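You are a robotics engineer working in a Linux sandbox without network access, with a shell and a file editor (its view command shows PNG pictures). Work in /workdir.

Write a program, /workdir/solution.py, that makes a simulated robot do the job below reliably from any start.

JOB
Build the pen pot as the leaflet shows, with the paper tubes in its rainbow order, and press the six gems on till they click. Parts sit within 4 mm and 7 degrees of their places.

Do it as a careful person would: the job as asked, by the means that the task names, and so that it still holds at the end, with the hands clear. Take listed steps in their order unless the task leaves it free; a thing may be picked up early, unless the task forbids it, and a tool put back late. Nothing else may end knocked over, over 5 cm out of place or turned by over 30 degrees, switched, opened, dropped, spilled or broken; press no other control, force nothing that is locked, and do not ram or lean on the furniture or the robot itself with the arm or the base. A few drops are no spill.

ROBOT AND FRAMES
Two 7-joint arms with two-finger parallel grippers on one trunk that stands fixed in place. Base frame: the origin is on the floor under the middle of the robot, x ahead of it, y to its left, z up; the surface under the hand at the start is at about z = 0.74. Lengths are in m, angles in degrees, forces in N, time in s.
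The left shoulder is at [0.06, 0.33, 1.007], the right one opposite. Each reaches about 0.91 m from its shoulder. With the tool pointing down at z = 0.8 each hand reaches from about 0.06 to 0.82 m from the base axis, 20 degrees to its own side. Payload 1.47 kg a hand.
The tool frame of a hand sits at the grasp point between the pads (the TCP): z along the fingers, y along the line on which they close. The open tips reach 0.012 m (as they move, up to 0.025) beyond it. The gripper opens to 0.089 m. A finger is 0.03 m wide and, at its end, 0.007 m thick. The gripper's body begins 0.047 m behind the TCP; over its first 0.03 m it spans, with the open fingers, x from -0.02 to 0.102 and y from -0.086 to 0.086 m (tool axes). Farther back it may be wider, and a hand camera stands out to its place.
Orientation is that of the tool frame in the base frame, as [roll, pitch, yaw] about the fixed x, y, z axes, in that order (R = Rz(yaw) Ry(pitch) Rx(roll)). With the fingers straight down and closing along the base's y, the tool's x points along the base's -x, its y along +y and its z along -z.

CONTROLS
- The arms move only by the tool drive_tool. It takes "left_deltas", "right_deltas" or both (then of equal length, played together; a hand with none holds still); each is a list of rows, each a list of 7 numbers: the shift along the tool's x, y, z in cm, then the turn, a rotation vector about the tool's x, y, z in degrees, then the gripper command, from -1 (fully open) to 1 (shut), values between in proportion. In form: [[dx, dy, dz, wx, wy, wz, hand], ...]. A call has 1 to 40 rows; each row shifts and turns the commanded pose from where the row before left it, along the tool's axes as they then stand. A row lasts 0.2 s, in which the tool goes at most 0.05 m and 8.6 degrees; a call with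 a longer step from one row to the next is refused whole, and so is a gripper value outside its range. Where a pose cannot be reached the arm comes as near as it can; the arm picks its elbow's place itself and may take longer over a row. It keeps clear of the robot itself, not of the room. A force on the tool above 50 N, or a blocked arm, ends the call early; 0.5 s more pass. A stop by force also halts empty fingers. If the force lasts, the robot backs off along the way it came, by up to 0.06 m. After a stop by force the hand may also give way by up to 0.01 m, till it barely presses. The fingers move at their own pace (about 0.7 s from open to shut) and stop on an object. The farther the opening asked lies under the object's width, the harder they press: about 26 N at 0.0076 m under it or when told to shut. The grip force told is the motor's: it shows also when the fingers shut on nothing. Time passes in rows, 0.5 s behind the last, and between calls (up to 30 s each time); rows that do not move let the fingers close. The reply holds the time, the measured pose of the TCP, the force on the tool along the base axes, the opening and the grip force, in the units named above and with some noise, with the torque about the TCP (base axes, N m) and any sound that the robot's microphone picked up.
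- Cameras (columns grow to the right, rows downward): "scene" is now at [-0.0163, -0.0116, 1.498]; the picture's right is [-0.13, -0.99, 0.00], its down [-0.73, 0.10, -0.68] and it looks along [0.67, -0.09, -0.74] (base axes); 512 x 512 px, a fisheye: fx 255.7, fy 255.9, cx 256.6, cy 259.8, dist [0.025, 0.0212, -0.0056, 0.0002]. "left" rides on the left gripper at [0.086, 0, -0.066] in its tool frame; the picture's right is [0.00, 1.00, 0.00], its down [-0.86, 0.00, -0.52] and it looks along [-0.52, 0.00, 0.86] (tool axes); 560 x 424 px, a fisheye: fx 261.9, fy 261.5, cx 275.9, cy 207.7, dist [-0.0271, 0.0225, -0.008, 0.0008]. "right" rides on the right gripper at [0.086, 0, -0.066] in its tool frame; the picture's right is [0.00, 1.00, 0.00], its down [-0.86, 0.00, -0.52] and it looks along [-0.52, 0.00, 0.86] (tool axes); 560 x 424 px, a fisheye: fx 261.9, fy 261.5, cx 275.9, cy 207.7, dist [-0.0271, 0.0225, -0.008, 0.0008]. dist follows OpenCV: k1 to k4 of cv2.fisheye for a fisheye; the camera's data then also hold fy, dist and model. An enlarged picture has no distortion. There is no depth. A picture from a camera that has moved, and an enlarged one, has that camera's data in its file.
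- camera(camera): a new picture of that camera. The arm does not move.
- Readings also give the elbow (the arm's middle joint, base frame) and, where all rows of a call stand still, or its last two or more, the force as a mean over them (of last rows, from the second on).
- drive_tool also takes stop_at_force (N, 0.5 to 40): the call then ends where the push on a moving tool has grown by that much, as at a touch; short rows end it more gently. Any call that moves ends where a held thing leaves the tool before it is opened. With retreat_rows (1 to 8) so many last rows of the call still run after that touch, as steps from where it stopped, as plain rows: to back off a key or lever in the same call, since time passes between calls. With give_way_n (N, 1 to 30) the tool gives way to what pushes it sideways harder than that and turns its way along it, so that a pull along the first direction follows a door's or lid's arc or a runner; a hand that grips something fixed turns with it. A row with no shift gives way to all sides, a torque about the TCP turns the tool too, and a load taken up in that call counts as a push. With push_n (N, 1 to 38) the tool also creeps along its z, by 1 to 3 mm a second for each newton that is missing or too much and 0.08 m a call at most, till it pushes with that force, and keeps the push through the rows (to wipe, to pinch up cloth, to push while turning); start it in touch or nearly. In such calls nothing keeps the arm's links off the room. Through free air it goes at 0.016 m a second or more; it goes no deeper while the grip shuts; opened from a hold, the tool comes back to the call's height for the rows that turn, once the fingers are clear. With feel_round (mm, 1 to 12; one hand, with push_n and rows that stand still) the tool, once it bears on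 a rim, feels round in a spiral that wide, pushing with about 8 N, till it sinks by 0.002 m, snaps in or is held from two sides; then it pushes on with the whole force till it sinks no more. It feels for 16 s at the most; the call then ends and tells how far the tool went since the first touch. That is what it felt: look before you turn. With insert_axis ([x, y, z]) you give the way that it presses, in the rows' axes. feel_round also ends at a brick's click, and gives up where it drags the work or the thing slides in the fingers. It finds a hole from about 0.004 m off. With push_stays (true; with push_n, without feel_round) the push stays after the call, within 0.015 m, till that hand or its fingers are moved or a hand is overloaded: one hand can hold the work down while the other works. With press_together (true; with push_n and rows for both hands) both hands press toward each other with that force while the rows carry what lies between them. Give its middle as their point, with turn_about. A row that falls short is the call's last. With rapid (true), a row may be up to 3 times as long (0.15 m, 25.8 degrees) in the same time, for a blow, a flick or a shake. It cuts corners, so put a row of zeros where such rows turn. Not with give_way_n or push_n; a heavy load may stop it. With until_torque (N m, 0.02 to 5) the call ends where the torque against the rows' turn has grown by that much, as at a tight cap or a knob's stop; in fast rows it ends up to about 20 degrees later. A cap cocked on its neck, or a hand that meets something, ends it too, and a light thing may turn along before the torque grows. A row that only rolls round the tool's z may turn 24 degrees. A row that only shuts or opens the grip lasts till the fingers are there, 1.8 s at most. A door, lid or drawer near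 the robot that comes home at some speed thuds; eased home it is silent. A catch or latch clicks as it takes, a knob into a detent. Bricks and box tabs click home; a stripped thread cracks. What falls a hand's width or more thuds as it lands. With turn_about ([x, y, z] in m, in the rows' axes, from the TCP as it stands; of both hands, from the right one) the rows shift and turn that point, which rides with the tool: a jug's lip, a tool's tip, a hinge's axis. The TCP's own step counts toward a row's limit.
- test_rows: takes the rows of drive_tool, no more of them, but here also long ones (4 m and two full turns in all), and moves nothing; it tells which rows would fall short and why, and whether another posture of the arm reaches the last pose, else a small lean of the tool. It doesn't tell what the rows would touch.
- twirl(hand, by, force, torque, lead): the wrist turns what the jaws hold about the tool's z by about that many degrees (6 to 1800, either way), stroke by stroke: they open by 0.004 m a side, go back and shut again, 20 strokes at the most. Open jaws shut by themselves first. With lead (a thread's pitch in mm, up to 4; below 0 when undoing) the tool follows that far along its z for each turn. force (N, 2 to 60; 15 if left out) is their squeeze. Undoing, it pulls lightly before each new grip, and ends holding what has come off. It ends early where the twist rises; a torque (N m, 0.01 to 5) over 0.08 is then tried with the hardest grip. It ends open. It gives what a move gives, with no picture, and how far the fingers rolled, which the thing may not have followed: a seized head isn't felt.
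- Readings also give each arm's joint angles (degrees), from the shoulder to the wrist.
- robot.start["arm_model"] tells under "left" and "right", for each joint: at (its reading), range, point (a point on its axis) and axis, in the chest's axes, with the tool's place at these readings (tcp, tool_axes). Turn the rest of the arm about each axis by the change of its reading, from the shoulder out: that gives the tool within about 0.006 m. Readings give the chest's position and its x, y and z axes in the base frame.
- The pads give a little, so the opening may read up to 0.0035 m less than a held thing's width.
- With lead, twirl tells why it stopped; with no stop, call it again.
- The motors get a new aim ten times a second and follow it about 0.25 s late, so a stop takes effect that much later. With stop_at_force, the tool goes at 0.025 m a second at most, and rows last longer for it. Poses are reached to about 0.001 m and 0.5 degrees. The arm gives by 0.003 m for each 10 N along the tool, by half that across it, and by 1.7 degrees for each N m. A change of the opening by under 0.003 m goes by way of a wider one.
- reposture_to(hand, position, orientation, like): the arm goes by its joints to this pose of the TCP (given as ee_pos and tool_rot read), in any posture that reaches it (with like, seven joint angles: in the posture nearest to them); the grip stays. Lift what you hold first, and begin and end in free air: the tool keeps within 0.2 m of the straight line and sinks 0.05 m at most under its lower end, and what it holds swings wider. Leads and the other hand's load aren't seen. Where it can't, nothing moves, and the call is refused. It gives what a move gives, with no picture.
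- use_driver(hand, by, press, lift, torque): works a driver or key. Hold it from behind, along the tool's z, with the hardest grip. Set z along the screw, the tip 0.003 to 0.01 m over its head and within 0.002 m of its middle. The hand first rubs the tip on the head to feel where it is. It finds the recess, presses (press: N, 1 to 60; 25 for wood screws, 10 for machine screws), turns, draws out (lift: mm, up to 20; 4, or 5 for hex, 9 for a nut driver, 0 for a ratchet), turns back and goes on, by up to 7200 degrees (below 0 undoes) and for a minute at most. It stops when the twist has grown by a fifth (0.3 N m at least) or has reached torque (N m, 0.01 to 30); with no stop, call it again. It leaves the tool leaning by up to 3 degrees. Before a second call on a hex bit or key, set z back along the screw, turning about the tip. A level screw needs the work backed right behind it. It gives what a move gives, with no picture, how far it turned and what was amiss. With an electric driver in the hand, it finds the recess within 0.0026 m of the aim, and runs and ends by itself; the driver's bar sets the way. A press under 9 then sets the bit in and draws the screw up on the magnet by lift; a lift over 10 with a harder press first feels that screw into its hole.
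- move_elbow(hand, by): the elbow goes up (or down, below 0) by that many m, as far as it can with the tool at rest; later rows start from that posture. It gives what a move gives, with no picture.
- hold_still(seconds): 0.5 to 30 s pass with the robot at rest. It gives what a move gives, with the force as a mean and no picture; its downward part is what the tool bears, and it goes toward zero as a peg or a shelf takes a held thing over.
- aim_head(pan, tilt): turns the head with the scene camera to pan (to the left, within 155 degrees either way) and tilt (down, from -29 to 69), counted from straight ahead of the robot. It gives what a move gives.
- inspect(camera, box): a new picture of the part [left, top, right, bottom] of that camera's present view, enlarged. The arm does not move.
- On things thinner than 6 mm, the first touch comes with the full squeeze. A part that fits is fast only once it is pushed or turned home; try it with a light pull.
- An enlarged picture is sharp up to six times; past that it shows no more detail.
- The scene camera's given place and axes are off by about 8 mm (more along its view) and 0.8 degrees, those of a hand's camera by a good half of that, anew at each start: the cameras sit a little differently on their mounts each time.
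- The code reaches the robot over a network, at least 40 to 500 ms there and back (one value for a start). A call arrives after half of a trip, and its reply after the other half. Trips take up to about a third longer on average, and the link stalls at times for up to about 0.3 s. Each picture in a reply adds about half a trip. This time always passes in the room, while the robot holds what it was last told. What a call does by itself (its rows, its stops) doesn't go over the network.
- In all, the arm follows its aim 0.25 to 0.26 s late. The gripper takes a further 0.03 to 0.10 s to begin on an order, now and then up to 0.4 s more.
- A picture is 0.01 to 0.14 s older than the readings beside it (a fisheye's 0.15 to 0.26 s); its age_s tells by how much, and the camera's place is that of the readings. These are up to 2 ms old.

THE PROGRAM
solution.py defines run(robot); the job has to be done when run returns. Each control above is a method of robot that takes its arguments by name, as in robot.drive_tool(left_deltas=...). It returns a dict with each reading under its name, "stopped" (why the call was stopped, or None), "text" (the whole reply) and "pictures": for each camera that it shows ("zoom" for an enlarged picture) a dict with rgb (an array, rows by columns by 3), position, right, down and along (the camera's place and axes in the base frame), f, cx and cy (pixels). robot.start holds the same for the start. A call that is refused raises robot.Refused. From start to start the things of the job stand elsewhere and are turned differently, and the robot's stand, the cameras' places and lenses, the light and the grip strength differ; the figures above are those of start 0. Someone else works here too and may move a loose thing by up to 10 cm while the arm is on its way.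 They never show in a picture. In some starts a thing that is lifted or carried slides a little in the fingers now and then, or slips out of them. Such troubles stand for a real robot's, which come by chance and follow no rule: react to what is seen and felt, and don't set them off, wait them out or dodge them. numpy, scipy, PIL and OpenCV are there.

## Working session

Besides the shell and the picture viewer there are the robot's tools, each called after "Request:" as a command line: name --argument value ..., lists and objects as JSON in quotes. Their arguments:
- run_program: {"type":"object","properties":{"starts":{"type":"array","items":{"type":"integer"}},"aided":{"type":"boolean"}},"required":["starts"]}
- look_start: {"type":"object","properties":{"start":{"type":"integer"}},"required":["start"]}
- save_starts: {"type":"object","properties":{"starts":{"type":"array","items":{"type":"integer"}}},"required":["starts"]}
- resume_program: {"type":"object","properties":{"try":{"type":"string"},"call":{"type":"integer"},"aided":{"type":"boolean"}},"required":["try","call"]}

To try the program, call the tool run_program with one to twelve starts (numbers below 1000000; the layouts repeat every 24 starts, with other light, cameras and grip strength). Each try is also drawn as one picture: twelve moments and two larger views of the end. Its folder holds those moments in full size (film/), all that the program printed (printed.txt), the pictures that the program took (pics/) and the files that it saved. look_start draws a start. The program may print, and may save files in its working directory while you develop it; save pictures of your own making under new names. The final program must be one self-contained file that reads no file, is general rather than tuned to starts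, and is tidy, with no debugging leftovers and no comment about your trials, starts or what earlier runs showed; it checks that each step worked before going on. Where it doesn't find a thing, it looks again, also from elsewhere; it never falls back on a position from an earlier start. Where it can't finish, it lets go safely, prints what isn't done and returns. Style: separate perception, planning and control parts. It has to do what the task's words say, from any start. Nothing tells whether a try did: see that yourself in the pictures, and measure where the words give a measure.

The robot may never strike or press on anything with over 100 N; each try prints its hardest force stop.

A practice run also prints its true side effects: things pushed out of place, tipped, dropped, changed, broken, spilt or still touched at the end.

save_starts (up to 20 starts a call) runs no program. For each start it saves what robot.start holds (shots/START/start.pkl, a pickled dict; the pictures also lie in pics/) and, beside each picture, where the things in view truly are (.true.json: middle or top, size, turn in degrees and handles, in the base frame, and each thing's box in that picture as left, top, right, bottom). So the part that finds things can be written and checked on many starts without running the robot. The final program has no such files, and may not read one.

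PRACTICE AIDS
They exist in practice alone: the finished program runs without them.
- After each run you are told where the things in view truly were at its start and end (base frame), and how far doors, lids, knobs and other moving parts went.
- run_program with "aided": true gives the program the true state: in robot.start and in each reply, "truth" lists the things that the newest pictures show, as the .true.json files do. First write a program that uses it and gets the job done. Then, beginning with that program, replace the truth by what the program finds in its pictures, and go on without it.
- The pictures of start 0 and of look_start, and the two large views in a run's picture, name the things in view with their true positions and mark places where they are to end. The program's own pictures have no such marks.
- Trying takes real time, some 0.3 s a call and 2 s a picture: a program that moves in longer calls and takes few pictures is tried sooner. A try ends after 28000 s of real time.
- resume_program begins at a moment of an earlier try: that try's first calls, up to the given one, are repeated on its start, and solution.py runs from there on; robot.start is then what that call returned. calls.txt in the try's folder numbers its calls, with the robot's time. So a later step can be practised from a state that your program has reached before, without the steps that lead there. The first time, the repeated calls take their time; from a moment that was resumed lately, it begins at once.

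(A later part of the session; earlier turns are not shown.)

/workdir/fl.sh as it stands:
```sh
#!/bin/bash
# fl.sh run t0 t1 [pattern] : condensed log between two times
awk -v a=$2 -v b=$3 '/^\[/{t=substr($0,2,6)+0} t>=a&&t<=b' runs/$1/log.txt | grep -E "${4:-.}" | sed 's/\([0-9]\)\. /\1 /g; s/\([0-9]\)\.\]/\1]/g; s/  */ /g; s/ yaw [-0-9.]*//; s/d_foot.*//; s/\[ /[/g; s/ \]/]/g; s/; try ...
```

```bash
cd /workdir && cat src/d_control.py; cat dev.py; cat sv.py
```

```text
# ======================================================================================================
# Control
# ======================================================================================================

CAMERA_MOUNT = Pose((0.0863, 0, -0.0664), np.array([[0, 1, 0], [-0.8563, 0, -0.5165], [-0.5165, 0, 0.8563]]).T)
PARKING = {"left": Pose((0.22, 0.39, 1.1), attitude(-15, 20)), "right": Pose((0.22, -0.39, 1.1), attitude(15, 20))}
PARKED_JOINTS = [-25, -75, -7, 147, 7, 93, -42]  # the arms' joints count as mirror images
TABLE_HEIGHT = 0.74


class Rig:
    """The robot's controls, with the newest readings."""

    def __init__(self, robot):
        self.robot, self.readings, self.snaps = robot, dict(robot.start), 0

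    def call(self, control, **arguments):
        try:
            reply = getattr(self.robot, control)(**arguments)
        except self.robot.Refused as refusal:
            raise Trouble(f"{control} was refused: {refusal}") from refusal
        self.readings.update(reply)
        self.snaps += any(line.startswith("heard") and "snap" in line for line in reply["text"].splitlines())
        return reply

    def enlarge(self, name, lens, camera, points):
        """An enlarged picture that takes in the points, as far as the camera sees them."""
        size = np.array(lens["rgb"].shape[1::-1])
        pixels = fisheye_pixels(lens, camera, points).clip(0, size)
        half = np.clip(np.ptp(pixels, axis=0).max() / 2, size[0] / 12, size[1] / 2)
        middle = np.clip((pixels.min(axis=0) + pixels.max(axis=0)) / 2, half, size - half)
        box = [int(edge) for edge in (*(middle - half), *(middle + half))]
        return self.call("inspect", camera=name, box=box)["pictures"]["zoom"]


def camera_of(picture):
    return Pose(picture["position"], np.column_stack([picture["right"], picture["down"], picture["along"]]))


def view_of(picture, camera, tool=None):
    return View(picture["rgb"].astype(np.float32), camera, picture["f"], (picture["cx"], picture["cy"]), tool)


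class Head:
    def __init__(self, rig):
        self.rig = rig

    def look(self, pan=0, tilt=52):
        """The table before the robot in one sharp picture of standard brightness."""
        self.rig.call("aim_head", pan=pan, tilt=tilt)
        plain = self.rig.call("camera", camera="scene")["pictures"]["scene"]
        strips = Pose(R=turn(UP, pan))([[(x, y + side, TABLE_HEIGHT) for x in (0.28, 0.95) for side in (-0.22, 0.22)]
                                        for y in (-0.4, 0, 0.4)])
        pictures = [self.rig.enlarge("scene", plain, camera_of(plain), strip) for strip in strips]
        tiles = [view_of(picture, camera_of(picture)) for picture in pictures]
        view = stitch(tiles, np.vstack([*strips, *(strips + 0.06 * UP)]), 1000)
        return view.tinted(150 / np.median(view.rgb[..., 1][view.rgb[..., 1] > 0]))


class Arm:
    """An arm with its hand and camera. The load is the part that it holds, posed in the tool's frame."""

    def __init__(self, rig, side):
        self.rig, self.side = rig, side
        self.lens, self.mount, self.gains = rig.robot.start["pictures"][side], CAMERA_MOUNT, 1.0
        self.aim, self.asked, self.load, self.parked = self.pose, WIDE_OPEN, None, False

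    @property
    def pose(self):
        R = Rotation.from_euler("xyz", self.rig.readings[self.side + "_tool_rot"], degrees=True).as_matrix()
        return Pose(self.rig.readings[self.side + "_ee_pos"], R)

    @property
    def opening(self):
        return round(self.rig.readings[self.side + "_opening"], 3)

    @property
    def held(self):
        return self.load.at(self.pose @ self.load.pose)

    @property
    def fingers(self):
        """The pieces of the hand that show in its own camera."""
        return list(self.pose(hand_corners(self.opening)[:7]))

    def look(self, points):
        picture = self.rig.enlarge(self.side, self.lens, self.pose @ self.mount, points)
        return view_of(picture, self.pose @ self.mount, self.pose).tinted(self.gains)

    def rows_to(self, target, pace):
        spin = turn_between(self.aim.R, target.R)
        count = math.ceil(max(np.linalg.norm(target.p - self.aim.p) / pace, np.linalg.norm(spin) / 8.4, 1))
        shifts = [(target.p - self.aim.p) / count @ self.aim.R @ turn(spin, i / count) for i in range(count)]
        self.aim = target
        return [np.r_[100 * shift, spin / count, 1 - 2 * self.asked / WIDE_OPEN].tolist() for shift in shifts]

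    @property
    def astray(self):
        return (np.linalg.norm(self.pose.p - self.aim.p) > 0.006
                or np.linalg.norm(turn_between(self.aim.R, self.pose.R)) > 3)

    def drive(self, poses, pace, **options):
        """Send the rows that lead through the poses. Returns why they were stopped, or None."""
        rows = [row for pose in poses for row in self.rows_to(pose, pace)]
        self.parked = False
        for first in range(0, len(rows), 40):
            reply = self.rig.call("drive_tool", **{self.side + "_deltas": rows[first:first + 40]}, **options)
            if reply["stopped"]:
                self.aim = self.pose
                return reply["stopped"]
        return None

    def follow(self, poses, pace=0.045, rest=2, **options):
        """Drive through the poses, at most pace a row, and rest. Returns whether a touch stopped the hand."""
        poses, guarded = [*poses] + [poses[-1]] * rest, "stop_at_force" in options
        stopped = self.drive(poses, pace, **options)
        if self.load and self.asked == 0 and self.opening < HOLDS[self.load.kind].width / 2:
            stopped = "the held thing left the tool"
        if stopped and "left the tool" in stopped:
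            lost, self.load = self.load, None
            if lost:
                raise Trouble(f"the {lost} slipped out of the fingers")
            stopped = self.drive(poses, pace, **options)
        if guarded and stopped:
            return True
        if self.astray:
            stopped = self.drive([self.aim] * 4, pace)
        if self.astray and np.linalg.norm(self.pose.p - self.aim.p) < 0.015:
            self.aim = self.pose
            stopped = self.drive(poses[-1:] * 3, pace)
        if stopped or self.astray:
            self.aim = self.pose
            raise Trouble(f"the {self.side} arm did not get through: {stopped or 'it fell short'}")
        # The arm's own aim cannot be read: the one kept here leans toward where the arm is found to be.
        self.aim = Pose((self.aim.p + self.pose.p) / 2, self.aim.R @ turn(turn_between(self.aim.R, self.pose.R), 0.5))
        return False

    @property
    def elbow_out(self):
        """Whether the elbow has swung out to the side of the line from the shoulder to the wrist."""
        shoulder, elbow = SHOULDERS[self.side], np.array(self.rig.readings[self.side + "_elbow"])
        sideways = toward(heading(wrist_of(self.side, self.pose) - shoulder) + math.copysign(90, shoulder[1]))
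        return not self.parked and (elbow - shoulder) @ sideways > 0.05

    def raise_elbow(self):
        if self.elbow_out:
            with suppress(Trouble):
                self.rig.call("move_elbow", hand=self.side, by=0.15)

    def travel(self, bench, target, opening=None):
        """Go up, across and down; the fingers take the new opening on the way."""
        widest = max(self.opening, opening or 0)
        rising, sinking = (way_up(bench, pose, widest, self.load) for pose in (self.aim, target))
        way = crossing(bench, self.side, rising[-1], sinking[-1], widest, self.load)
        if sinking[-1].p[2] > target.p[2] + 0.002:
            way += sinking[::-1] + [target]
        if rising[-1].p[2] > self.aim.p[2] + 0.002:
            if self.elbow_out or opening not in (None, self.asked):
                self.follow(rising + rising[-1:], rest=0)
            else:
                way = rising + rising[-1:] + way
        self.raise_elbow()
        self.asked = opening or self.asked
        self.follow(way)

    def reach(self, target, pace, **options):
        """Move straight there, and again while the readings put the hand off. Returns whether a touch stopped it."""
        for _ in range(3):
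            if self.follow([target], pace, **options):
                return True
            if np.linalg.norm(self.pose.p - target.p) < 0.0012:
                break
        return False

    def bring(self, goal, pace=0.03, **options):
        """Move straight until the load has this pose."""
        return self.follow([goal @ self.load.pose.inverse()], pace, **options)

    def ease_to(self, goal):
        """The same with care, where nothing should be in the way."""
        if self.bring(goal, 0.005, stop_at_force=6):
            raise Trouble(f"something is in the way of the {self.load}")

    def line_up(self, goal, pace=0.03, within=0.0005):
        """Bring the load there, and again while the readings put its foot off to the side."""
        for _ in range(4):
            self.bring(goal, pace)
            if apart(self.held.pose.p, goal.p) < within:
                break

    def grip(self, opening):
        self.asked = opening
        self.drive([self.aim] * 2, 1)

    def rise(self, by):
        self.follow([self.aim.shifted(by * UP)])

    def park(self, bench=None):
        """Take the hand out of the way of the other and of the head's view."""
        if self.parked:
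            return
        if bench:
            self.follow(way_up(bench, self.aim, self.opening, self.load), rest=0)
            with suppress(Trouble):
                self.follow([drawn_in(bench, self.side, self.aim.shifted(0.06 * UP), self.opening)], rest=0)
        self.raise_elbow()
        target = PARKING[self.side]
        self.rig.call("reposture_to", hand=self.side, position=target.p.tolist(), like=PARKED_JOINTS,
                      orientation=Rotation.from_matrix(target.R).as_euler("xyz", degrees=True).tolist())
        self.aim, self.parked = self.pose, True


# ---- development hooks (not part of the final program) ----
import pickle, time, traceback, sys
np.set_printoptions(precision=1, suppress=True, linewidth=200)
VIEWS, STATE, JOINTS = [], {}, []
_print, LOG = print, []
def print(*a, file=None):
    line = ' '.join(map(str, a)); LOG.append(line)
    if not line.startswith('['): _print(f"{STATE['b'].rig.readings['clock']:.0f}s step {len(STATE['b'].bench.built) if STATE['b'].bench else '-'}", line.replace('; trying again', '')[:150])
def _t(): return f"[{STATE['b'].rig.readings['clock']:6.1f} #{STATE['n']}]"
def _tell(p):
    if not isinstance(p, Part): return str(p)
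    return f"{p} foot{p.pose.p*1000} top{p.top*1000} tilt {p.pose.tilt:.1f} yaw {heading(p.pose.R[:,0]):.1f} sc {p.score:.2f}"
_call = Rig.call
def call(self, control, **a):
    STATE['n'] = STATE.get('n', 0) + 1
    r = _call(self, control, **a)
    extra = [l for l in r['text'].split('\n') if l.startswith('heard')] + ([r['stopped'][:75]] if r['stopped'] else [])
    if extra: print(_t(), '   >>', extra)
    if control == 'drive_tool':
        side = 'left' if 'left_deltas' in a else 'right'; arm = STATE['b'].arms[side]; q = r[side + '_joint angles']
        JOINTS.append((STATE['n'], side, arm.pose.p, arm.pose.R, q, r[side + '_elbow']))
        if q[5] < 15 or abs(q[4]) > 100 or max(abs(q[0]), abs(q[2]), abs(q[6])) > 165: print(_t(), '   !! joints', side, q, f'bend {bend_of(side, arm.pose):.0f} twist {twist_of(side, arm.pose):.0f}')
    return r
Rig.call = call
def _keep(view, tag, **k):
    VIEWS.append(dict(n=STATE['n'], tag=tag, jpg=cv2.imencode('.png', (view.rgb/1.5).clip(0,255).astype(np.uint8))[1], camera=(view.camera.p, view.camera.R), f=view.focal, c=view.centre,
                      tool=view.tool and (view.tool.p, view.tool.R), bare=cv2.imencode('.png', view.bare)[1], **{a: [(p.kind.name, p.colour, p.pose.p, p.pose.R, p.score) for p in v if p] for a, v in k.items()}))
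DEPTH = [0]
def _wrap(name, pick):
    f = globals()[name]
    def g(view, *a, **k):
        DEPTH[0] += 1
        try: r = f(view, *a, **k)
        finally: DEPTH[0] -= 1
        if not DEPTH[0]:
            like = a[pick]; vs = view if isinstance(view, list) else [view]
            for v in vs: _keep(v, name, like=[like], got=[r])
            print(_t(), f'  v{len(VIEWS)-1}', name, f'x{len(vs)}' * (len(vs) > 1), _tell(r), '' if r is None else f'd_top{(r.top-like.top)*1000} d_foot{(r.pose.p-like.pose.p)*1000}')
        return r
    globals()[name] = g
for _n, _i in (('sight', 0), ('measure_held', 0), ('measure_at', 0), ('fit_outline', 0), ('measure_fallen', 0)): _wrap(_n, _i)
_next = Planner.next_move
def next_move(self, goals):
    t = time.process_time(); m = _next(self, goals)
    print(_t(), '  plan', f'{time.process_time()-t:.1f}s picks {len(self.picks)}', m and f"{m.side} cost {m.cost:.1f} tool tilt {180-m.pick.tilt:.0f} twist {twist_of(m.side, m.pick):.0f} " + ('direct' if m.goals is goals else f'to tilts {sorted({round(g.tilt) for g in m.goals})}'))
    return m
Planner.next_move = next_move
_notice = Bench.notice
def notice(self, view, screens=()):
    old = list(self.loose); _notice(self, view, screens); _keep(view, 'notice', like=old, got=self.loose)
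    new = [p for p in self.loose if not any(q.kind is p.kind and q.colour == p.colour and apart(p.middle, q.middle) < .008 and p.stands == q.stands for q in old)]
    gone = [p for p in old if not any(q.kind is p.kind and q.colour == p.colour and apart(p.middle, q.middle) < .008 and p.stands == q.stands for q in self.loose)]
    sh = lambda L: ' '.join(f"{p}{p.middle[:2]*1000}{'' if p.stands else 'L'}:{p.score:.2f}" for p in L)
    print(_t(), f'  v{len(VIEWS)-1} notice', len(self.loose), ('NEW ' + sh(new) if new and old else ''), ('GONE ' + sh(gone) if gone else ''))
Bench.notice = notice
_cal = calibrate
def calibrate(shots, mounts, base):
    m, b, e = _cal(shots, mounts, base)
    print(_t(), 'calib', [len(s[2]) for s in shots], 'base', b.p*1000, f'{heading(b.R[:,0]):.2f} misfit {e*1000:.2f}', [((m[h].p-CAMERA_MOUNT.p)*1000, turn_between(CAMERA_MOUNT.R, m[h].R)*10) for h in m])
    for s in shots: _keep(s[1], 'beads')
    return m, b, e
calibrate.__name__ = 'calibrate'
_fetch = Builder.fetch
def fetch(self, part, goals):
    print(_t(), 'STEP', len(self.bench.built), _tell(part))
    arm, g = _fetch(self, part, goals)
    print(_t(), '  took', arm.side, f'twist {twist_of(arm.side, arm.pose):.0f} lean {np.degrees(np.arcsin(arm.pose.R[2,0])):.0f} open {self.rig.readings[arm.side+"_opening"]}', 'direct' if g is goals else 'ASIDE')
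    return arm, g
Builder.fetch = fetch
_bring = Arm.bring
def bring(self, goal, pace=0.03, **o):
    before = (self.held.pose.p-goal.p)*1000
    r = _bring(self, goal, pace, **o)
    if o: print(_t(), '  guarded from', before, 'to', (self.held.pose.p-goal.p)*1000, 'F', self.rig.readings[self.side+'_wrist_force'], f'twist {twist_of(self.side, self.pose):.0f}')
    return r
Arm.bring = bring
_init = Builder.__init__
def init(self, robot):
    STATE['b'] = self; _init(self, robot)
Builder.__init__ = init
def _pp(p): return p and (p.kind.name, p.colour, p.pose.p, p.pose.R, p.score)
def _up(t): return t and Part({k.name: k for k in (TUBE, LINER, COLLAR, GEM, STORE_PEG)}[t[0]], t[1], Pose(t[2], t[3]), t[4])
STATES = {}
def dump_state(b):
    B = b.bench
    if b.head_error is not None: STATES[STATE['n']] = dict(base=(B.base.p, B.base.R), leaf=(B.leaflet.foot.p, B.leaflet.foot.R, B.leaflet.half_width), built={s: _pp(p) for s, p in B.built.items()},
        loose=[_pp(p) for p in B.loose], pegs=[_pp(p) for p in B.pegs], err=b.head_error, step=b.step, snaps=b.rig.snaps,
        arms={s: (a.mount.p, a.mount.R, a.gains, a.aim.p, a.aim.R, a.asked, a.parked, {k: v for k, v in a.lens.items() if k != 'rgb'}) for s, a in b.arms.items()})
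def load_state(b, d):
    B = b.bench = Bench(Pose(*d['base']), Leaflet(Pose(*d['leaf'][:2]), d['leaf'][2])); B.built = {s: _up(p) for s, p in d['built'].items()}
    B.loose, B.pegs, b.head_error, b.step, b.rig.snaps = [_up(p) for p in d['loose']], [_up(p) for p in d['pegs']], d['err'], d['step'], d['snaps']
    for s, a in b.arms.items():
        t = d['arms'][s]; a.mount, a.gains, a.aim, a.asked, a.parked, a.lens = Pose(t[0], t[1]), t[2], Pose(t[3], t[4]), t[5], t[6], dict(t[7], rgb=np.zeros((424, 560, 3)))
def _marked(name):
    f = getattr(Builder, name)
    def g(self):
        if not any(a.load for a in self.arms.values()): dump_state(self)
        return f(self)
    setattr(Builder, name, g)
_marked('go_on'); _marked('recover')
_travel = Arm.travel
def travel(self, bench, target, opening=None):
    _travel(self, bench, target, opening)
    e = np.linalg.norm(self.pose.p - target.p); el = self.rig.readings[self.side + '_elbow']
    if e > 0.005 or bench.off_wall(np.array(el)) < 0.17: print(_t(), f'   !! travel off {e*1000:.1f} elbow gap {bench.off_wall(np.array(el))*1000:.0f}')
Arm.travel = travel
_run = run
def run(robot):
    try: _run(robot)
    except Exception: traceback.print_exc(file=sys.stdout)
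    finally: pickle.dump(STATES, open('states.pkl', 'wb')); pickle.dump(VIEWS, open('views.pkl', 'wb')); pickle.dump(JOINTS, open('joints.pkl', 'wb')); print(_t(), 'end'); open('log.txt', 'w').write('\n'.join(LOG) + '\n')
"""sv.py run [indices or tag] : sheet of saved views with fits"""
from tl import *
KINDS={k.name:k for k in(TUBE,LINER,COLLAR,GEM)}
def load(run): return pickle.load(open(f'runs/{run}/views.pkl','rb'))
def view_of(d):
    v=_view_of(d)
    if 'bare' in d: v.bare=cv2.imdecode(d['bare'],0)
    return v
def _view_of(d): return View(cv2.imdecode(d['jpg'],1).astype(np.float32)*1.5,Pose(*d['camera']),d['f'],d['c'],d['tool'] and Pose(*d['tool']))
def parts_of(d,key): return [Part(KINDS[k],c,Pose(p,R),s) for k,c,p,R,s in d.get(key,[])]
if __name__=='__main__':
    ims=[]; size=400; cols=5; V=None
    for a in sys.argv[1:]:
        if a.startswith('s='): size=int(a[2:]); continue
        if a.startswith('c='): cols=int(a[2:]); continue
        if '_start' in a: V=load(a); continue
        idx=[int(a)] if a.isdigit() else range(*map(int,a.split(':'))) if ':' in a else [i for i,d in enumerate(V) if d['tag']==a]
        for i in idx:
            if i<len(V): ims.append(show(view_of(V[i]),parts_of(V[i],'got'),f"{i} {V[i]['tag']}",size))
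    sheet(ims,min(cols,len(ims)))
```

```bash
cd /workdir && ./fl.sh 031_start72 0 900 "STEP|guarded|measure_at|>>|slip|not|took" | sed -n 1,140p; ls runs/031_start72 runs/031_start72/film
```

```text
[8.4 #8] v0 notice 20 
[57.7 #32] v11 notice 20 
[57.7 #32] STEP 0 red tube foot[740 -239 747] top[740 -239 842] tilt 0.0 sc 0.89
[66.5 #35] v12 notice 20 NEW red tube[758 -244]:0.98 orange tube[702 -241]:0.85 GONE red tube[740 -239]:0.89 orange tube[686 -245]:0.95
[73.5 #39] took right twist 8 lean 18 open 0.0139 direct
[81.0 #42] guarded from [2.8 0.7 85.5] to [0.1 -0.4 -0.1] F [-0.6, 0.2, -1.4] twist -1
[87.1 #46] guarded from [0.2 -0.1 13.3] to [0.4 0.2 0.2] F [0.5, 0.3, -0.3] twist -3
[89.6 #49] v15 at red tube foot[695 -134 762] top[696 -134 857] tilt 0.1 sc 0.92 d_top[1.3 0.1 2.6] 
[89.6 #49] STEP 1 orange tube foot[702 -241 747] top[702 -241 842] tilt 0.0 sc 0.85
[92.8 #51] v16 notice 19 NEW orange tube[688 -243]:0.99 GONE orange tube[702 -241]:0.85
[99.8 #55] took right twist 8 lean 12 open 0.0136 direct
[107 #58] guarded from [0.8 0.5 88.3] to [-0.2 -0.4 -0.1] F [-0.3, -0.1, -0.2] twist -2
[110 #60] guarded from [-0 0.2 14.1] to [0.4 0.2 0.3] F [-0.1, -0.3, -0.2] twist -2
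[113 #63] v19 at orange tube foot[710 -130 762] top[710 -130 857] tilt 0.2 sc 0.96 d_top[1.1 0.1 2.5] 
[113 #63] STEP 2 yellow tube foot[681 -306 747] top[681 -306 842] tilt 0.0 sc 0.77
[117 #65] v20 notice 18 NEW yellow tube[690 -310]:1.00 GONE yellow tube[681 -306]:0.77
[124 #69] took right twist 13 lean 12 open 0.0139 direct
[132 #72] guarded from [1.6 1.5 88.3] to [0.1 -1.6 0.5] F [0.1, -0.1, 0.7] twist -2
[139 #77] guarded from [-0.2 -0.2 13.4] to [0.5 -0.3 0.4] F [-0.4, -1.1, 0.1] twist -3
[141 #80] v23 at yellow tube foot[721 -119 762] top[721 -119 857] tilt 0.3 sc 0.98 d_top[1.2 0.5 2.4] 
[141 #80] STEP 3 green tube foot[760 -310 747] top[760 -310 842] tilt 0.0 sc 0.92
[145 #82] v24 notice 17 
[151 #86] took right twist 13 lean 18 open 0.014 direct
[160 #89] guarded from [2 0.6 88.8] to [1.1 0.7 0.6] F [0.3, 0.6, 0.3] twist -4
[163 #91] guarded from [0 -0.4 14.1] to [-1.2 0.7 -0.2] F [-0.3, -0.3, -1.0] twist -4
[166 #94] v27 at green tube foot[725 -104 762] top[725 -104 857] tilt 0.3 sc 0.99 d_top[1.2 0.8 3] 
[166 #94] STEP 4 blue tube foot[755 -373 747] top[755 -373 842] tilt 0.0 sc 0.94
[169 #96] v28 notice 16 
[176 #100] took right twist 19 lean 18 open 0.0139 direct
[185 #103] guarded from [1.5 -1.1 89.7] to [0.2 1 0.6] F [-0.7, 0.2, -0.2] twist -6
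[188 #105] guarded from [0.1 0.1 13.3] to [0.2 0.2 0.6] F [0.0, -0.6, 0.2] twist -5
[191 #108] v31 at blue tube foot[721 -88.9 762] top[721 -88.9 857] tilt 0.3 sc 0.99 d_top[1.2 1.3 3.1] 
[191 #108] STEP 5 purple tube foot[690 -375 747] top[690 -375 842] tilt 0.0 sc 0.99
[195 #110] v32 notice 15 
[202 #114] took right twist 19 lean 18 open 0.0138 direct
[211 #117] guarded from [2.6 1.5 93.4] to [0.2 -1.4 0.4] F [0.9, 0.0, -0.3] twist -7
[219 #122] guarded from [-0.4 -0.2 13.5] to [0.4 0.2 -0.4] F [-0.1, -0.1, 0.4] twist -6
[221 #125] v35 at purple tube foot[710 -78 762] top[710 -78.1 857] tilt 0.3 sc 0.97 d_top[0.7 1.2 2.7] 
[221 #125] STEP 6 red tube foot[692 99.8 747] top[692 99.8 842] tilt 0.0 sc 0.99
[224 #127] v36 notice 14 NEW yellow tube[760 34.7]:0.95 GONE yellow tube[728 32.6]:0.66
[231 #131] took right twist -20 lean 30 open 0.014 direct
[239 #134] guarded from [1.8 -0.5 90] to [-0.5 -0.5 0.6] F [0.3, 0.6, 0.6] twist -39
[243 #136] guarded from [-0.4 0.1 13.7] to [0.1 0.5 -0.1] F [0.1, -0.4, 0.1] twist -38
[245 #139] v39 at red tube foot[696 -74.4 762] top[695 -74.3 857] tilt 0.5 sc 0.84 d_top[0.3 0.8 2.8] 
[245 #139] STEP 7 orange tube foot[759 101 747] top[759 101 842] tilt 0.0 sc 0.98
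[255 #144] v40 notice 13 
[263 #149] took left twist 3 lean 24 open 0.014 direct
[271 #152] guarded from [0.2 -1.8 89.7] to [1 0 -0.8] F [-0.3, 1.0, -0.2] twist 3
[277 #156] guarded from [-0.4 -0 13.4] to [-0.8 -0.1 0] F [0.4, -0.1, 0.4] twist 3
[279 #159] v43 at orange tube foot[679 -79.3 762] top[680 -78.8 857] tilt 0.3 sc 0.94 d_top[-0.3 0.2 2.5] 
[279 #159] STEP 8 yellow tube foot[760 35.6 747] top[760 35.6 842] tilt 0.0 sc 0.98
[283 #162] v44 notice 12 
[289 #166] took left twist -7 lean 24 open 0.014 direct
[297 #169] guarded from [0.8 0.7 88.6] to [0.9 -1.1 0.1] F [0.0, 0.2, -0.1] twist 4
[303 #173] guarded from [0.3 -0.3 13.3] to [0.2 -0.5 -0.1] F [-0.6, -0.1, -0.3] twist 4
[306 #176] v47 at yellow tube foot[669 -90.6 762] top[669 -90.1 857] tilt 0.3 sc 0.99 d_top[0.1 -0.4 3] 
[306 #176] STEP 9 green tube foot[692 33.7 747] top[692 33.7 842] tilt 0.0 sc 0.98
[316 #181] v48 notice 11 
[326 #187] took right twist -0 lean 24 open 0.0142 direct
[334 #190] guarded from [-0.7 1.2 89.7] to [1.3 0.2 0] F [-0.7, -0.5, 0.2] twist 24
[340 #194] guarded from [-0.2 0.3 13.7] to [0.1 -0.1 -0.4] F [-0.6, -0.4, 0.6] twist 25
[342 #197] v51 at green tube foot[664 -105 761] top[665 -104 856] tilt 0.5 sc 0.86 d_top[-0 0.2 2.3] 
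[342 #197] STEP 10 blue tube foot[761 165 747] top[761 165 842] tilt 0.0 sc 0.90
[352 #202] v52 notice 10 
[359 #206] took left twist -32 lean 30 open 0.0145 direct
[367 #209] guarded from [1.4 -0.7 89] to [-0.2 0.8 -0.9] F [0.3, 0.3, 1.1] twist 22
[375 #214] guarded from [0.8 -0 13.4] to [-0.3 -0.2 0.1] F [-0.5, -0.6, 0.5] twist 21
[377 #217] v55 at blue tube foot[668 -120 762] top[669 -119 857] tilt 0.4 sc 1.00 d_top[0.2 -0.3 3] 
[377 #217] STEP 11 purple tube foot[689 165 747] top[689 165 842] tilt 0.0 sc 0.91
[381 #219] v56 notice 9 
[388 #224] took left twist -46 lean 30 open 0.0139 direct
[397 #227] guarded from [3.5 0.3 88.8] to [0.1 -0.6 0.6] F [0.0, -0.7, 0.4] twist -8
[401 #229] guarded from [0.2 -0.1 14.3] to [-0.3 -0 -0] F [0.7, -0.4, -0.8] twist -9
[403 #232] v59 at purple tube foot[679 -131 762] top[680 -131 857] tilt 0.3 sc 0.87 d_top[0.1 -0.8 2.9] 
[403 #232] STEP 12 liner foot[676 254 747] top[676 254 841] tilt 0.0 sc 0.90
[407 #234] v60 notice 8 
[416 #239] took left twist -54 lean 36 open 0.0428 direct
[428 #244] guarded from [-0.2 0.3 85.7] to [-0.2 0.4 1.1] F [0.2, -0.6, -0.9] twist -26
[430 #247] v63 at liner foot[693 -104 759] top[693 -104 853] tilt 0.1 sc 1.00 d_top[-1.1 0.2 0.2] 
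[430 #247] STEP 13 collar foot[792 243 747] top[792 243 766] tilt 0.0 sc 1.00
[434 #249] v64 notice 7 
[442 #254] took left twist -22 lean 18 open 0.0331 direct
[450 #258] guarded from [0.1 -0.2 16.6] to [-0.1 -0.4 2] F [0.5, -0.3, 1.9] twist -24
[451 #260] v67 at collar foot[695 -105 843] top[695 -104 862] tilt 1.2 sc 0.82 d_top[0.3 0.5 -0.7] 
[453 #262] v68 at collar foot[694 -105 843] top[695 -105 862] tilt 1.4 sc 0.83 d_top[0 -0.4 -0.2] 
[472 #274] guarded from [0.5 -0.2 16.7] to [0.8 -0.4 2.2] F [-0.1, -0.7, 2.6] twist -55
[473 #276] v70 at collar foot[696 -104 843] top[697 -104 862] tilt 0.8 sc 0.81 d_top[1.3 0.7 -0.9] 
[475 #278] v71 at collar foot[696 -104 843] top[696 -104 862] tilt 0.7 sc 0.70 d_top[1.9 0.3 -0] 
[487 #285] guarded from [-0.3 0.1 16.9] to [0 0.1 1.9] F [0.7, -0.7, 3.1] twist -55
[488 #287] v73 at collar foot[696 -104 844] top[696 -104 863] tilt 0.7 sc 0.79 d_top[1.6 0.1 -0.4] 
[490 #289] v74 at collar foot[695 -104 843] top[696 -104 862] tilt 0.6 sc 0.72 d_top[1.1 -0 -0] 
[502 #296] guarded from [0.1 -0.1 17.1] to [0.5 0.5 1.1] F [-0.5, -0.1, 3.1] twist -55
[503 #298] v76 at collar foot[697 -104 844] top[697 -104 863] tilt 0.8 sc 0.81 d_top[2.2 -0.5 0.4] 
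[505 #300] v77 at collar foot[697 -104 843] top[697 -104 862] tilt 0.7 sc 0.71 d_top[2.6 0.1 0.2] 
[516 #307] guarded from [-0.3 -0.2 16.9] to [0.6 -0.1 1.4] F [0.0, 0.1, 1.8] twist -56
[518 #309] v79 at collar foot[697 -104 844] top[697 -104 863] tilt 1.1 sc 0.81 d_top[2.2 0.7 0.1] 
[519 #311] v80 at collar foot[697 -104 843] top[698 -104 862] tilt 0.8 sc 0.72 d_top[3.1 0.7 0.1] 
[519 #311] STEP 14 gem foot[565 -419 747] top[565 -419 760] tilt 0.0 sc 0.57
[537 #316] v81 notice 6 
[545 #320] took right twist 25 lean 6 open 0.0141 direct
[551 #324] guarded from [0.6 0.5 25.9] to [0 -0.1 -0.5] F [-0.4, -0.7, 0.1] twist -17
[556 #326] >> ['heard: snap', ' 14 (right hand): touch
[556 #326] guarded from [0.2 -0.1 14.6] to [0.9 0.4 8.7] F [-0.2, 0.0, 0.4] twist -17
[558 #329] v85 at gem foot[697 -135 863] top[698 -136 876] tilt 0.5 sc 0.87 d_top[0.1 -1 0.7] 
[558 #329] STEP 15 gem foot[649 -369 747] top[649 -369 760] tilt 0.0 sc 0.78
[568 #331] v86 notice 5 
[576 #335] took right twist 19 lean 12 open 0.0141 direct
[582 #339] guarded from [1 1.6 25.2] to [0.9 -0.5 -1.5] F [0.0, -0.7, 0.9] twist -2
[590 #343] >> ['heard: snap', ' 15 (right hand): touch
[590 #343] guarded from [0 0.3 15] to [0 0.3 8.7] F [0.7, 0.2, 0.5] twist -3
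[592 #346] v90 at gem foot[724 -118 863] top[724 -119 876] tilt 0.6 sc 0.93 d_top[0.4 -0 0.6] 
[592 #346] STEP 16 gem foot[557 -101 747] top[557 -101 760] tilt 0.0 sc 0.69
[604 #348] v91 notice 4 
[613 #352] took right twist 65 lean 18 open 0.0144 direct
[619 #357] guarded from [0.5 -0.8 25.7] to [-0.3 0.8 0] F [-0.5, 0.4, -0.5] twist 55
[626 #360] >> ['heard: snap', ' 14 (right hand): touch
[626 #360] guarded from [0.1 0.3 15.1] to [0.7 0.7 8.7] F [-1.1, -0.3, 0.5] twist 55
[628 #363] v95 at gem foot[723 -87.3 863] top[723 -87.4 876] tilt 0.5 sc 0.92 d_top[-0.1 0.5 0.6] 
[628 #363] STEP 17 gem foot[664 -195 747] top[664 -195 760] tilt 0.0 sc 0.83
[635 #365] v96 notice 3 
[645 #371] took right twist 78 lean 36 open 0.0144 direct
[653 #375] guarded from [-0.1 -0.4 25.4] to [-0.3 -0 -0.2] F [-0.4, 0.3, 0.1] twist -52
[658 #377] >> ['heard: snap', ' 14 (right hand): touch
[658 #377] guarded from [-0.1 0.2 15.4] to [0.8 1.1 9] F [-0.2, 0.3, 1.3] twist -53
[660 #380] v100 at gem foot[696 -71.7 863] top[696 -71.6 875] tilt 0.5 sc 0.88 d_top[-0.3 0.7 0.3] 
[660 #380] STEP 18 gem foot[478 -304 739] top[478 -304 752] tilt 0.0 sc 1.00
[667 #382] v101 notice 2 
[675 #386] took right twist -3 lean -0 open 0.0136 direct
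[682 #390] guarded from [-1.5 0 26.2] to [0 0.4 0.8] F [-0.2, 0.3, -0.1] twist 9
[687 #392] >> ['heard: snap', ' 15 (right hand): touch
[687 #392] guarded from [0.1 0.4 15.1] to [0.5 0.2 9] F [0.5, -0.2, 1.0] twist 8
[689 #395] v105 at gem foot[669 -88.3 863] top[669 -88.4 876] tilt 1.2 sc 0.89 d_top[0.2 0.5 0.8] 
[689 #395] STEP 19 gem foot[716 -179 747] top[716 -179 760] tilt 0.0 sc 0.94
[693 #397] v106 notice 1 
[701 #401] took right twist 78 lean 42 open 0.0143 direct
[711 #405] guarded from [-0.8 0.6 24.6] to [1 0 -0.5] F [-0.7, 0.3, 0.1] twist -79
[715 #407] >> ['heard: snap', ' 13 (right hand): touch
[715 #407] guarded from [-0.4 0 14.6] to [0.2 1 9.3] F [-0.7, 0.5, 0.9] twist -80
[718 #410] v110 at gem foot[671 -120 863] top[671 -120 875] tilt 1.2 sc 0.81 d_top[-0.5 0.6 0.4] 
runs/031_start72:
calls.txt
film
film.png
joints.pkl
log.txt
pics
printed.txt
solution.py
states.pkl
views.pkl

runs/031_start72/film:
00_0s.png
01_25s.png
02_72s.png
03_98s.png
04_127s.png
05_180s.png
06_225s.png
07_317s.png
08_392s.png
09_485s.png
10_671s.png
11_724s.png
```

```bash
cd /workdir && python sv.py 031_start72 55 59 63 67 80 85 110 s=450 c=4 && cat runs/031_start72/printed.txt | tail -5
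```

```text
724s step 20 The pen pot is built.
```

View /workdir/v/b.png

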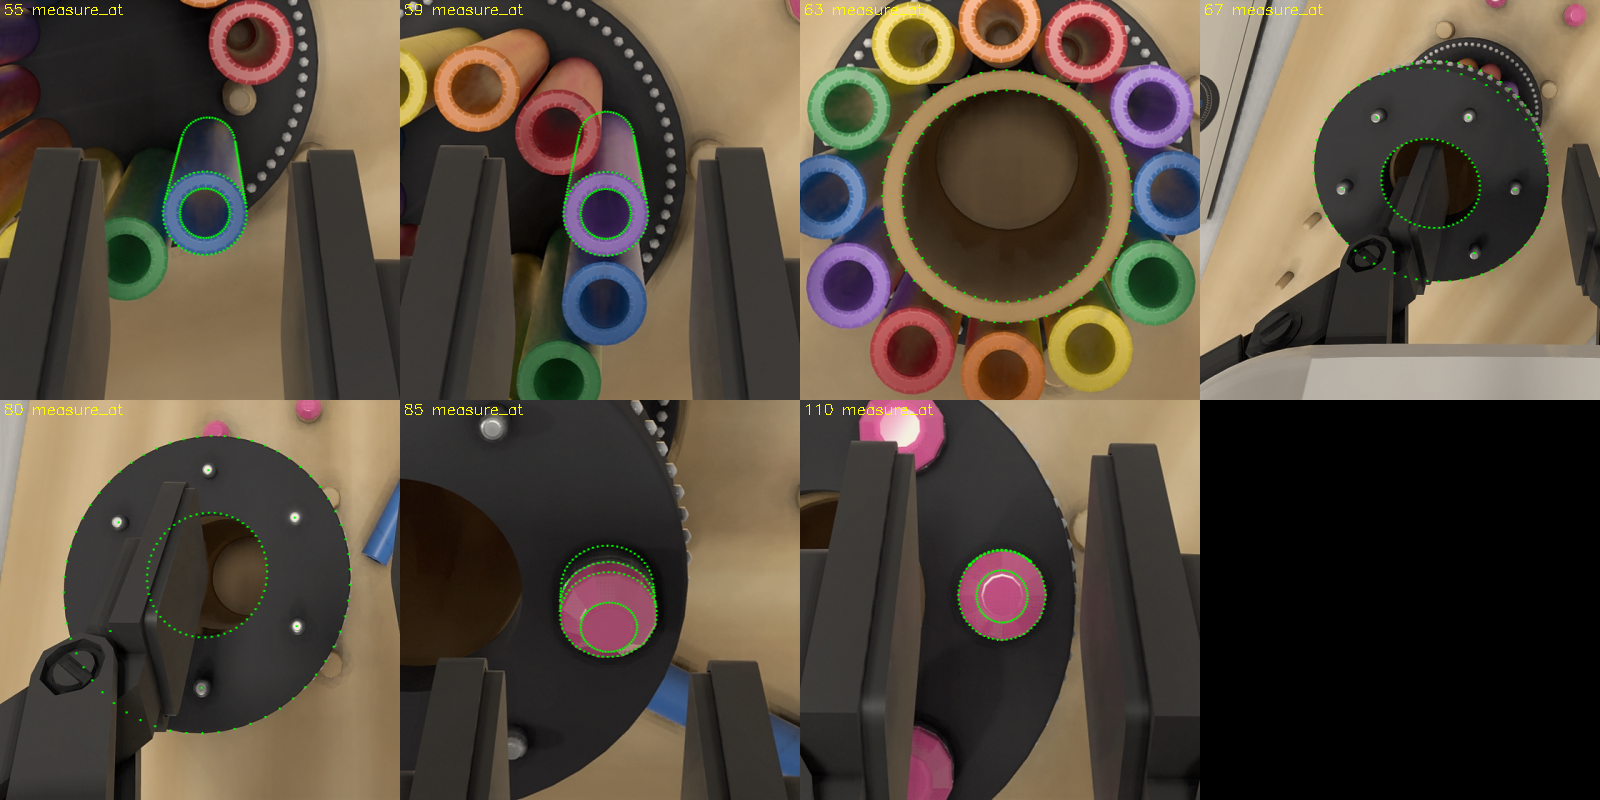

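View /workdir/runs/031_start72/film.png

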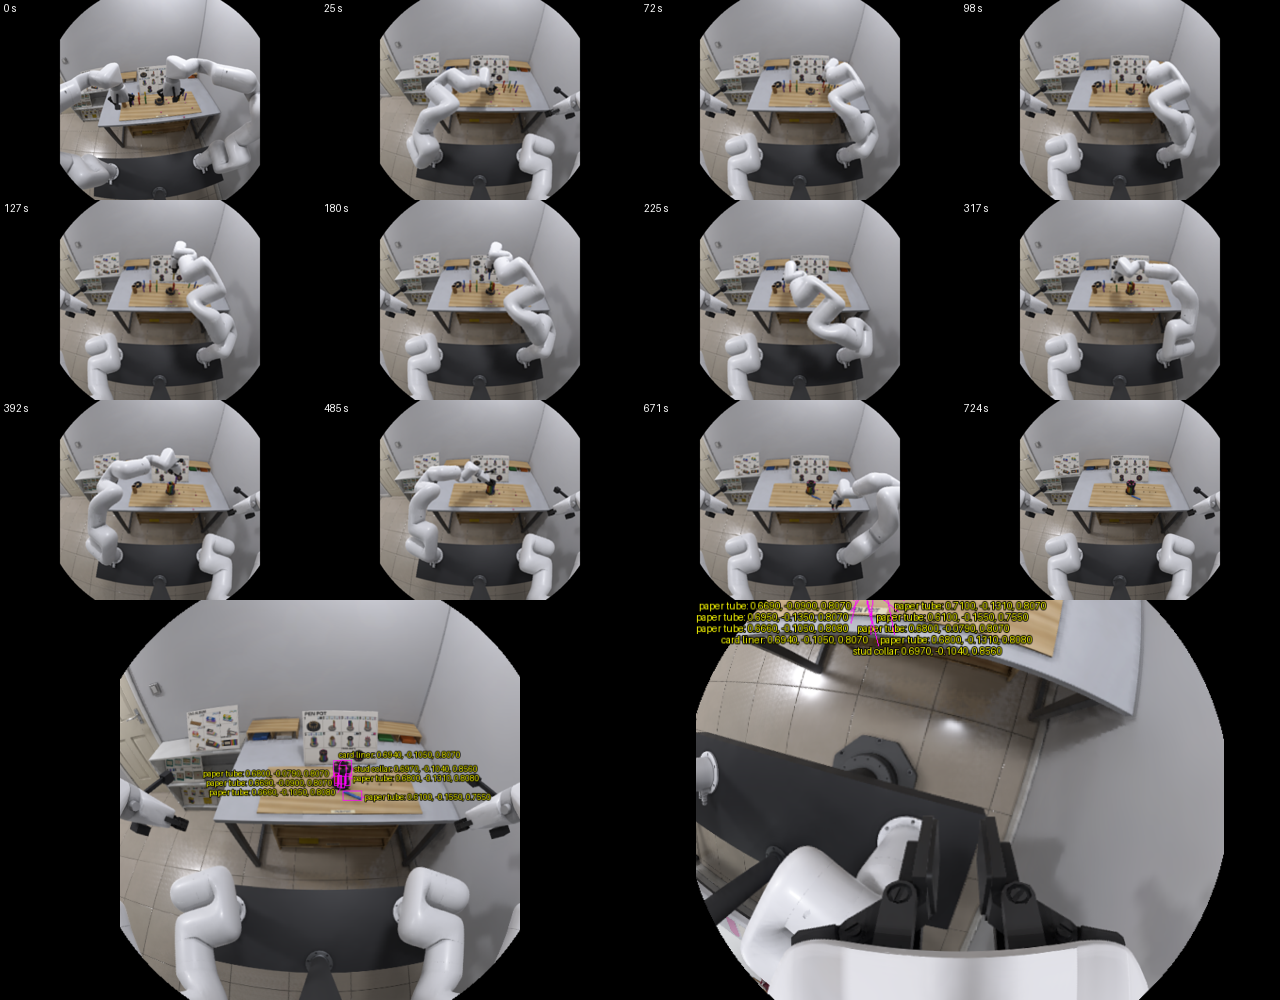

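```bash
cd /workdir && cat stress_c.py; ./fl.sh 031_start72 440 520; python sv.py 031_start72 66:81 s=320 c=5
```

```text
# ---- development: take the seated collar again with a bad grip, to practise freeing the finger ----
RNG = np.random.default_rng()
_fit_collar = Builder.fit_collar
def fit_collar(self, arm, goals):
    _fit_collar(self, arm, goals); B = self.bench
    for k in range(4):
        part = B.built.pop(COLLAR_STEP); B.revise(None, part)
        picks = [(strain(arm.side, p) + np.linalg.norm(turn_between(arm.aim.R, p.R)) / 40 + RNG.random() * 2, p) for p, d in standing_picks(part) if 4 <= d < 4.3]
        pick = min(picks, key=lambda t: t[0])[1]
        arm.travel(B, hovering(pick, .046, part), .046)
        arm.reach(pick, .005, stop_at_force=6); arm.grip(0); B.revise(part)
        arm.load = part.at(gripped(arm.pose, part))
        print(_t(), f'STRESS {k} open', self.rig.readings[arm.side + '_opening'])
        _fit_collar(self, arm, goals)
Builder.fit_collar = fit_collar
[442 #254] took left twist -22 lean 18 open 0.0331 direct
[446 #256] v66 held collar foot[696 -103 875] top[696 -102 894] tilt 1.1 sc 0.80 d_top[1.3 0.8 0.1] 
[450 #258] guarded from [0.1 -0.2 16.6] to [-0.1 -0.4 2] F [0.5, -0.3, 1.9] twist -24
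[451 #260] v67 at collar foot[695 -105 843] top[695 -104 862] tilt 1.2 sc 0.82 d_top[0.3 0.5 -0.7] 
[453 #262] v68 at collar foot[694 -105 843] top[695 -105 862] tilt 1.4 sc 0.83 d_top[0 -0.4 -0.2] 
[460 #265] STRESS 0 open 0.0308
[464 #269] v69 held collar foot[696 -102 880] top[696 -103 899] tilt 5.0 sc 0.41 d_top[1.4 0.5 3.1] 
[472 #274] guarded from [0.5 -0.2 16.7] to [0.8 -0.4 2.2] F [-0.1, -0.7, 2.6] twist -55
[473 #276] v70 at collar foot[696 -104 843] top[697 -104 862] tilt 0.8 sc 0.81 d_top[1.3 0.7 -0.9] 
[475 #278] v71 at collar foot[696 -104 843] top[696 -104 862] tilt 0.7 sc 0.70 d_top[1.9 0.3 -0] 
[481 #281] STRESS 1 open 0.0302
[482 #283] v72 held collar foot[696 -105 876] top[695 -104 895] tilt 2.4 sc 0.35 d_top[0.3 0 -1.4] 
[487 #285] guarded from [-0.3 0.1 16.9] to [0 0.1 1.9] F [0.7, -0.7, 3.1] twist -55
[488 #287] v73 at collar foot[696 -104 844] top[696 -104 863] tilt 0.7 sc 0.79 d_top[1.6 0.1 -0.4] 
[490 #289] v74 at collar foot[695 -104 843] top[696 -104 862] tilt 0.6 sc 0.72 d_top[1.1 -0 -0] 
[495 #292] STRESS 2 open 0.0305
[497 #294] v75 held collar foot[695 -104 876] top[695 -104 895] tilt 0.7 sc 0.27 d_top[0.2 0.3 -0.3] 
[502 #296] guarded from [0.1 -0.1 17.1] to [0.5 0.5 1.1] F [-0.5, -0.1, 3.1] twist -55
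[503 #298] v76 at collar foot[697 -104 844] top[697 -104 863] tilt 0.8 sc 0.81 d_top[2.2 -0.5 0.4] 
[505 #300] v77 at collar foot[697 -104 843] top[697 -104 862] tilt 0.7 sc 0.71 d_top[2.6 0.1 0.2] 
[510 #303] STRESS 3 open 0.0304
[512 #305] v78 held collar foot[695 -104 877] top[695 -104 896] tilt 0.5 sc 0.27 d_top[0.3 0.2 -0.3] 
[516 #307] guarded from [-0.3 -0.2 16.9] to [0.6 -0.1 1.4] F [0.0, 0.1, 1.8] twist -56
[518 #309] v79 at collar foot[697 -104 844] top[697 -104 863] tilt 1.1 sc 0.81 d_top[2.2 0.7 0.1] 
[519 #311] v80 at collar foot[697 -104 843] top[698 -104 862] tilt 0.8 sc 0.72 d_top[3.1 0.7 0.1] 
[519 #311] STEP 14 gem foot[565 -419 747] top[565 -419 760] tilt 0.0 sc 0.57
```

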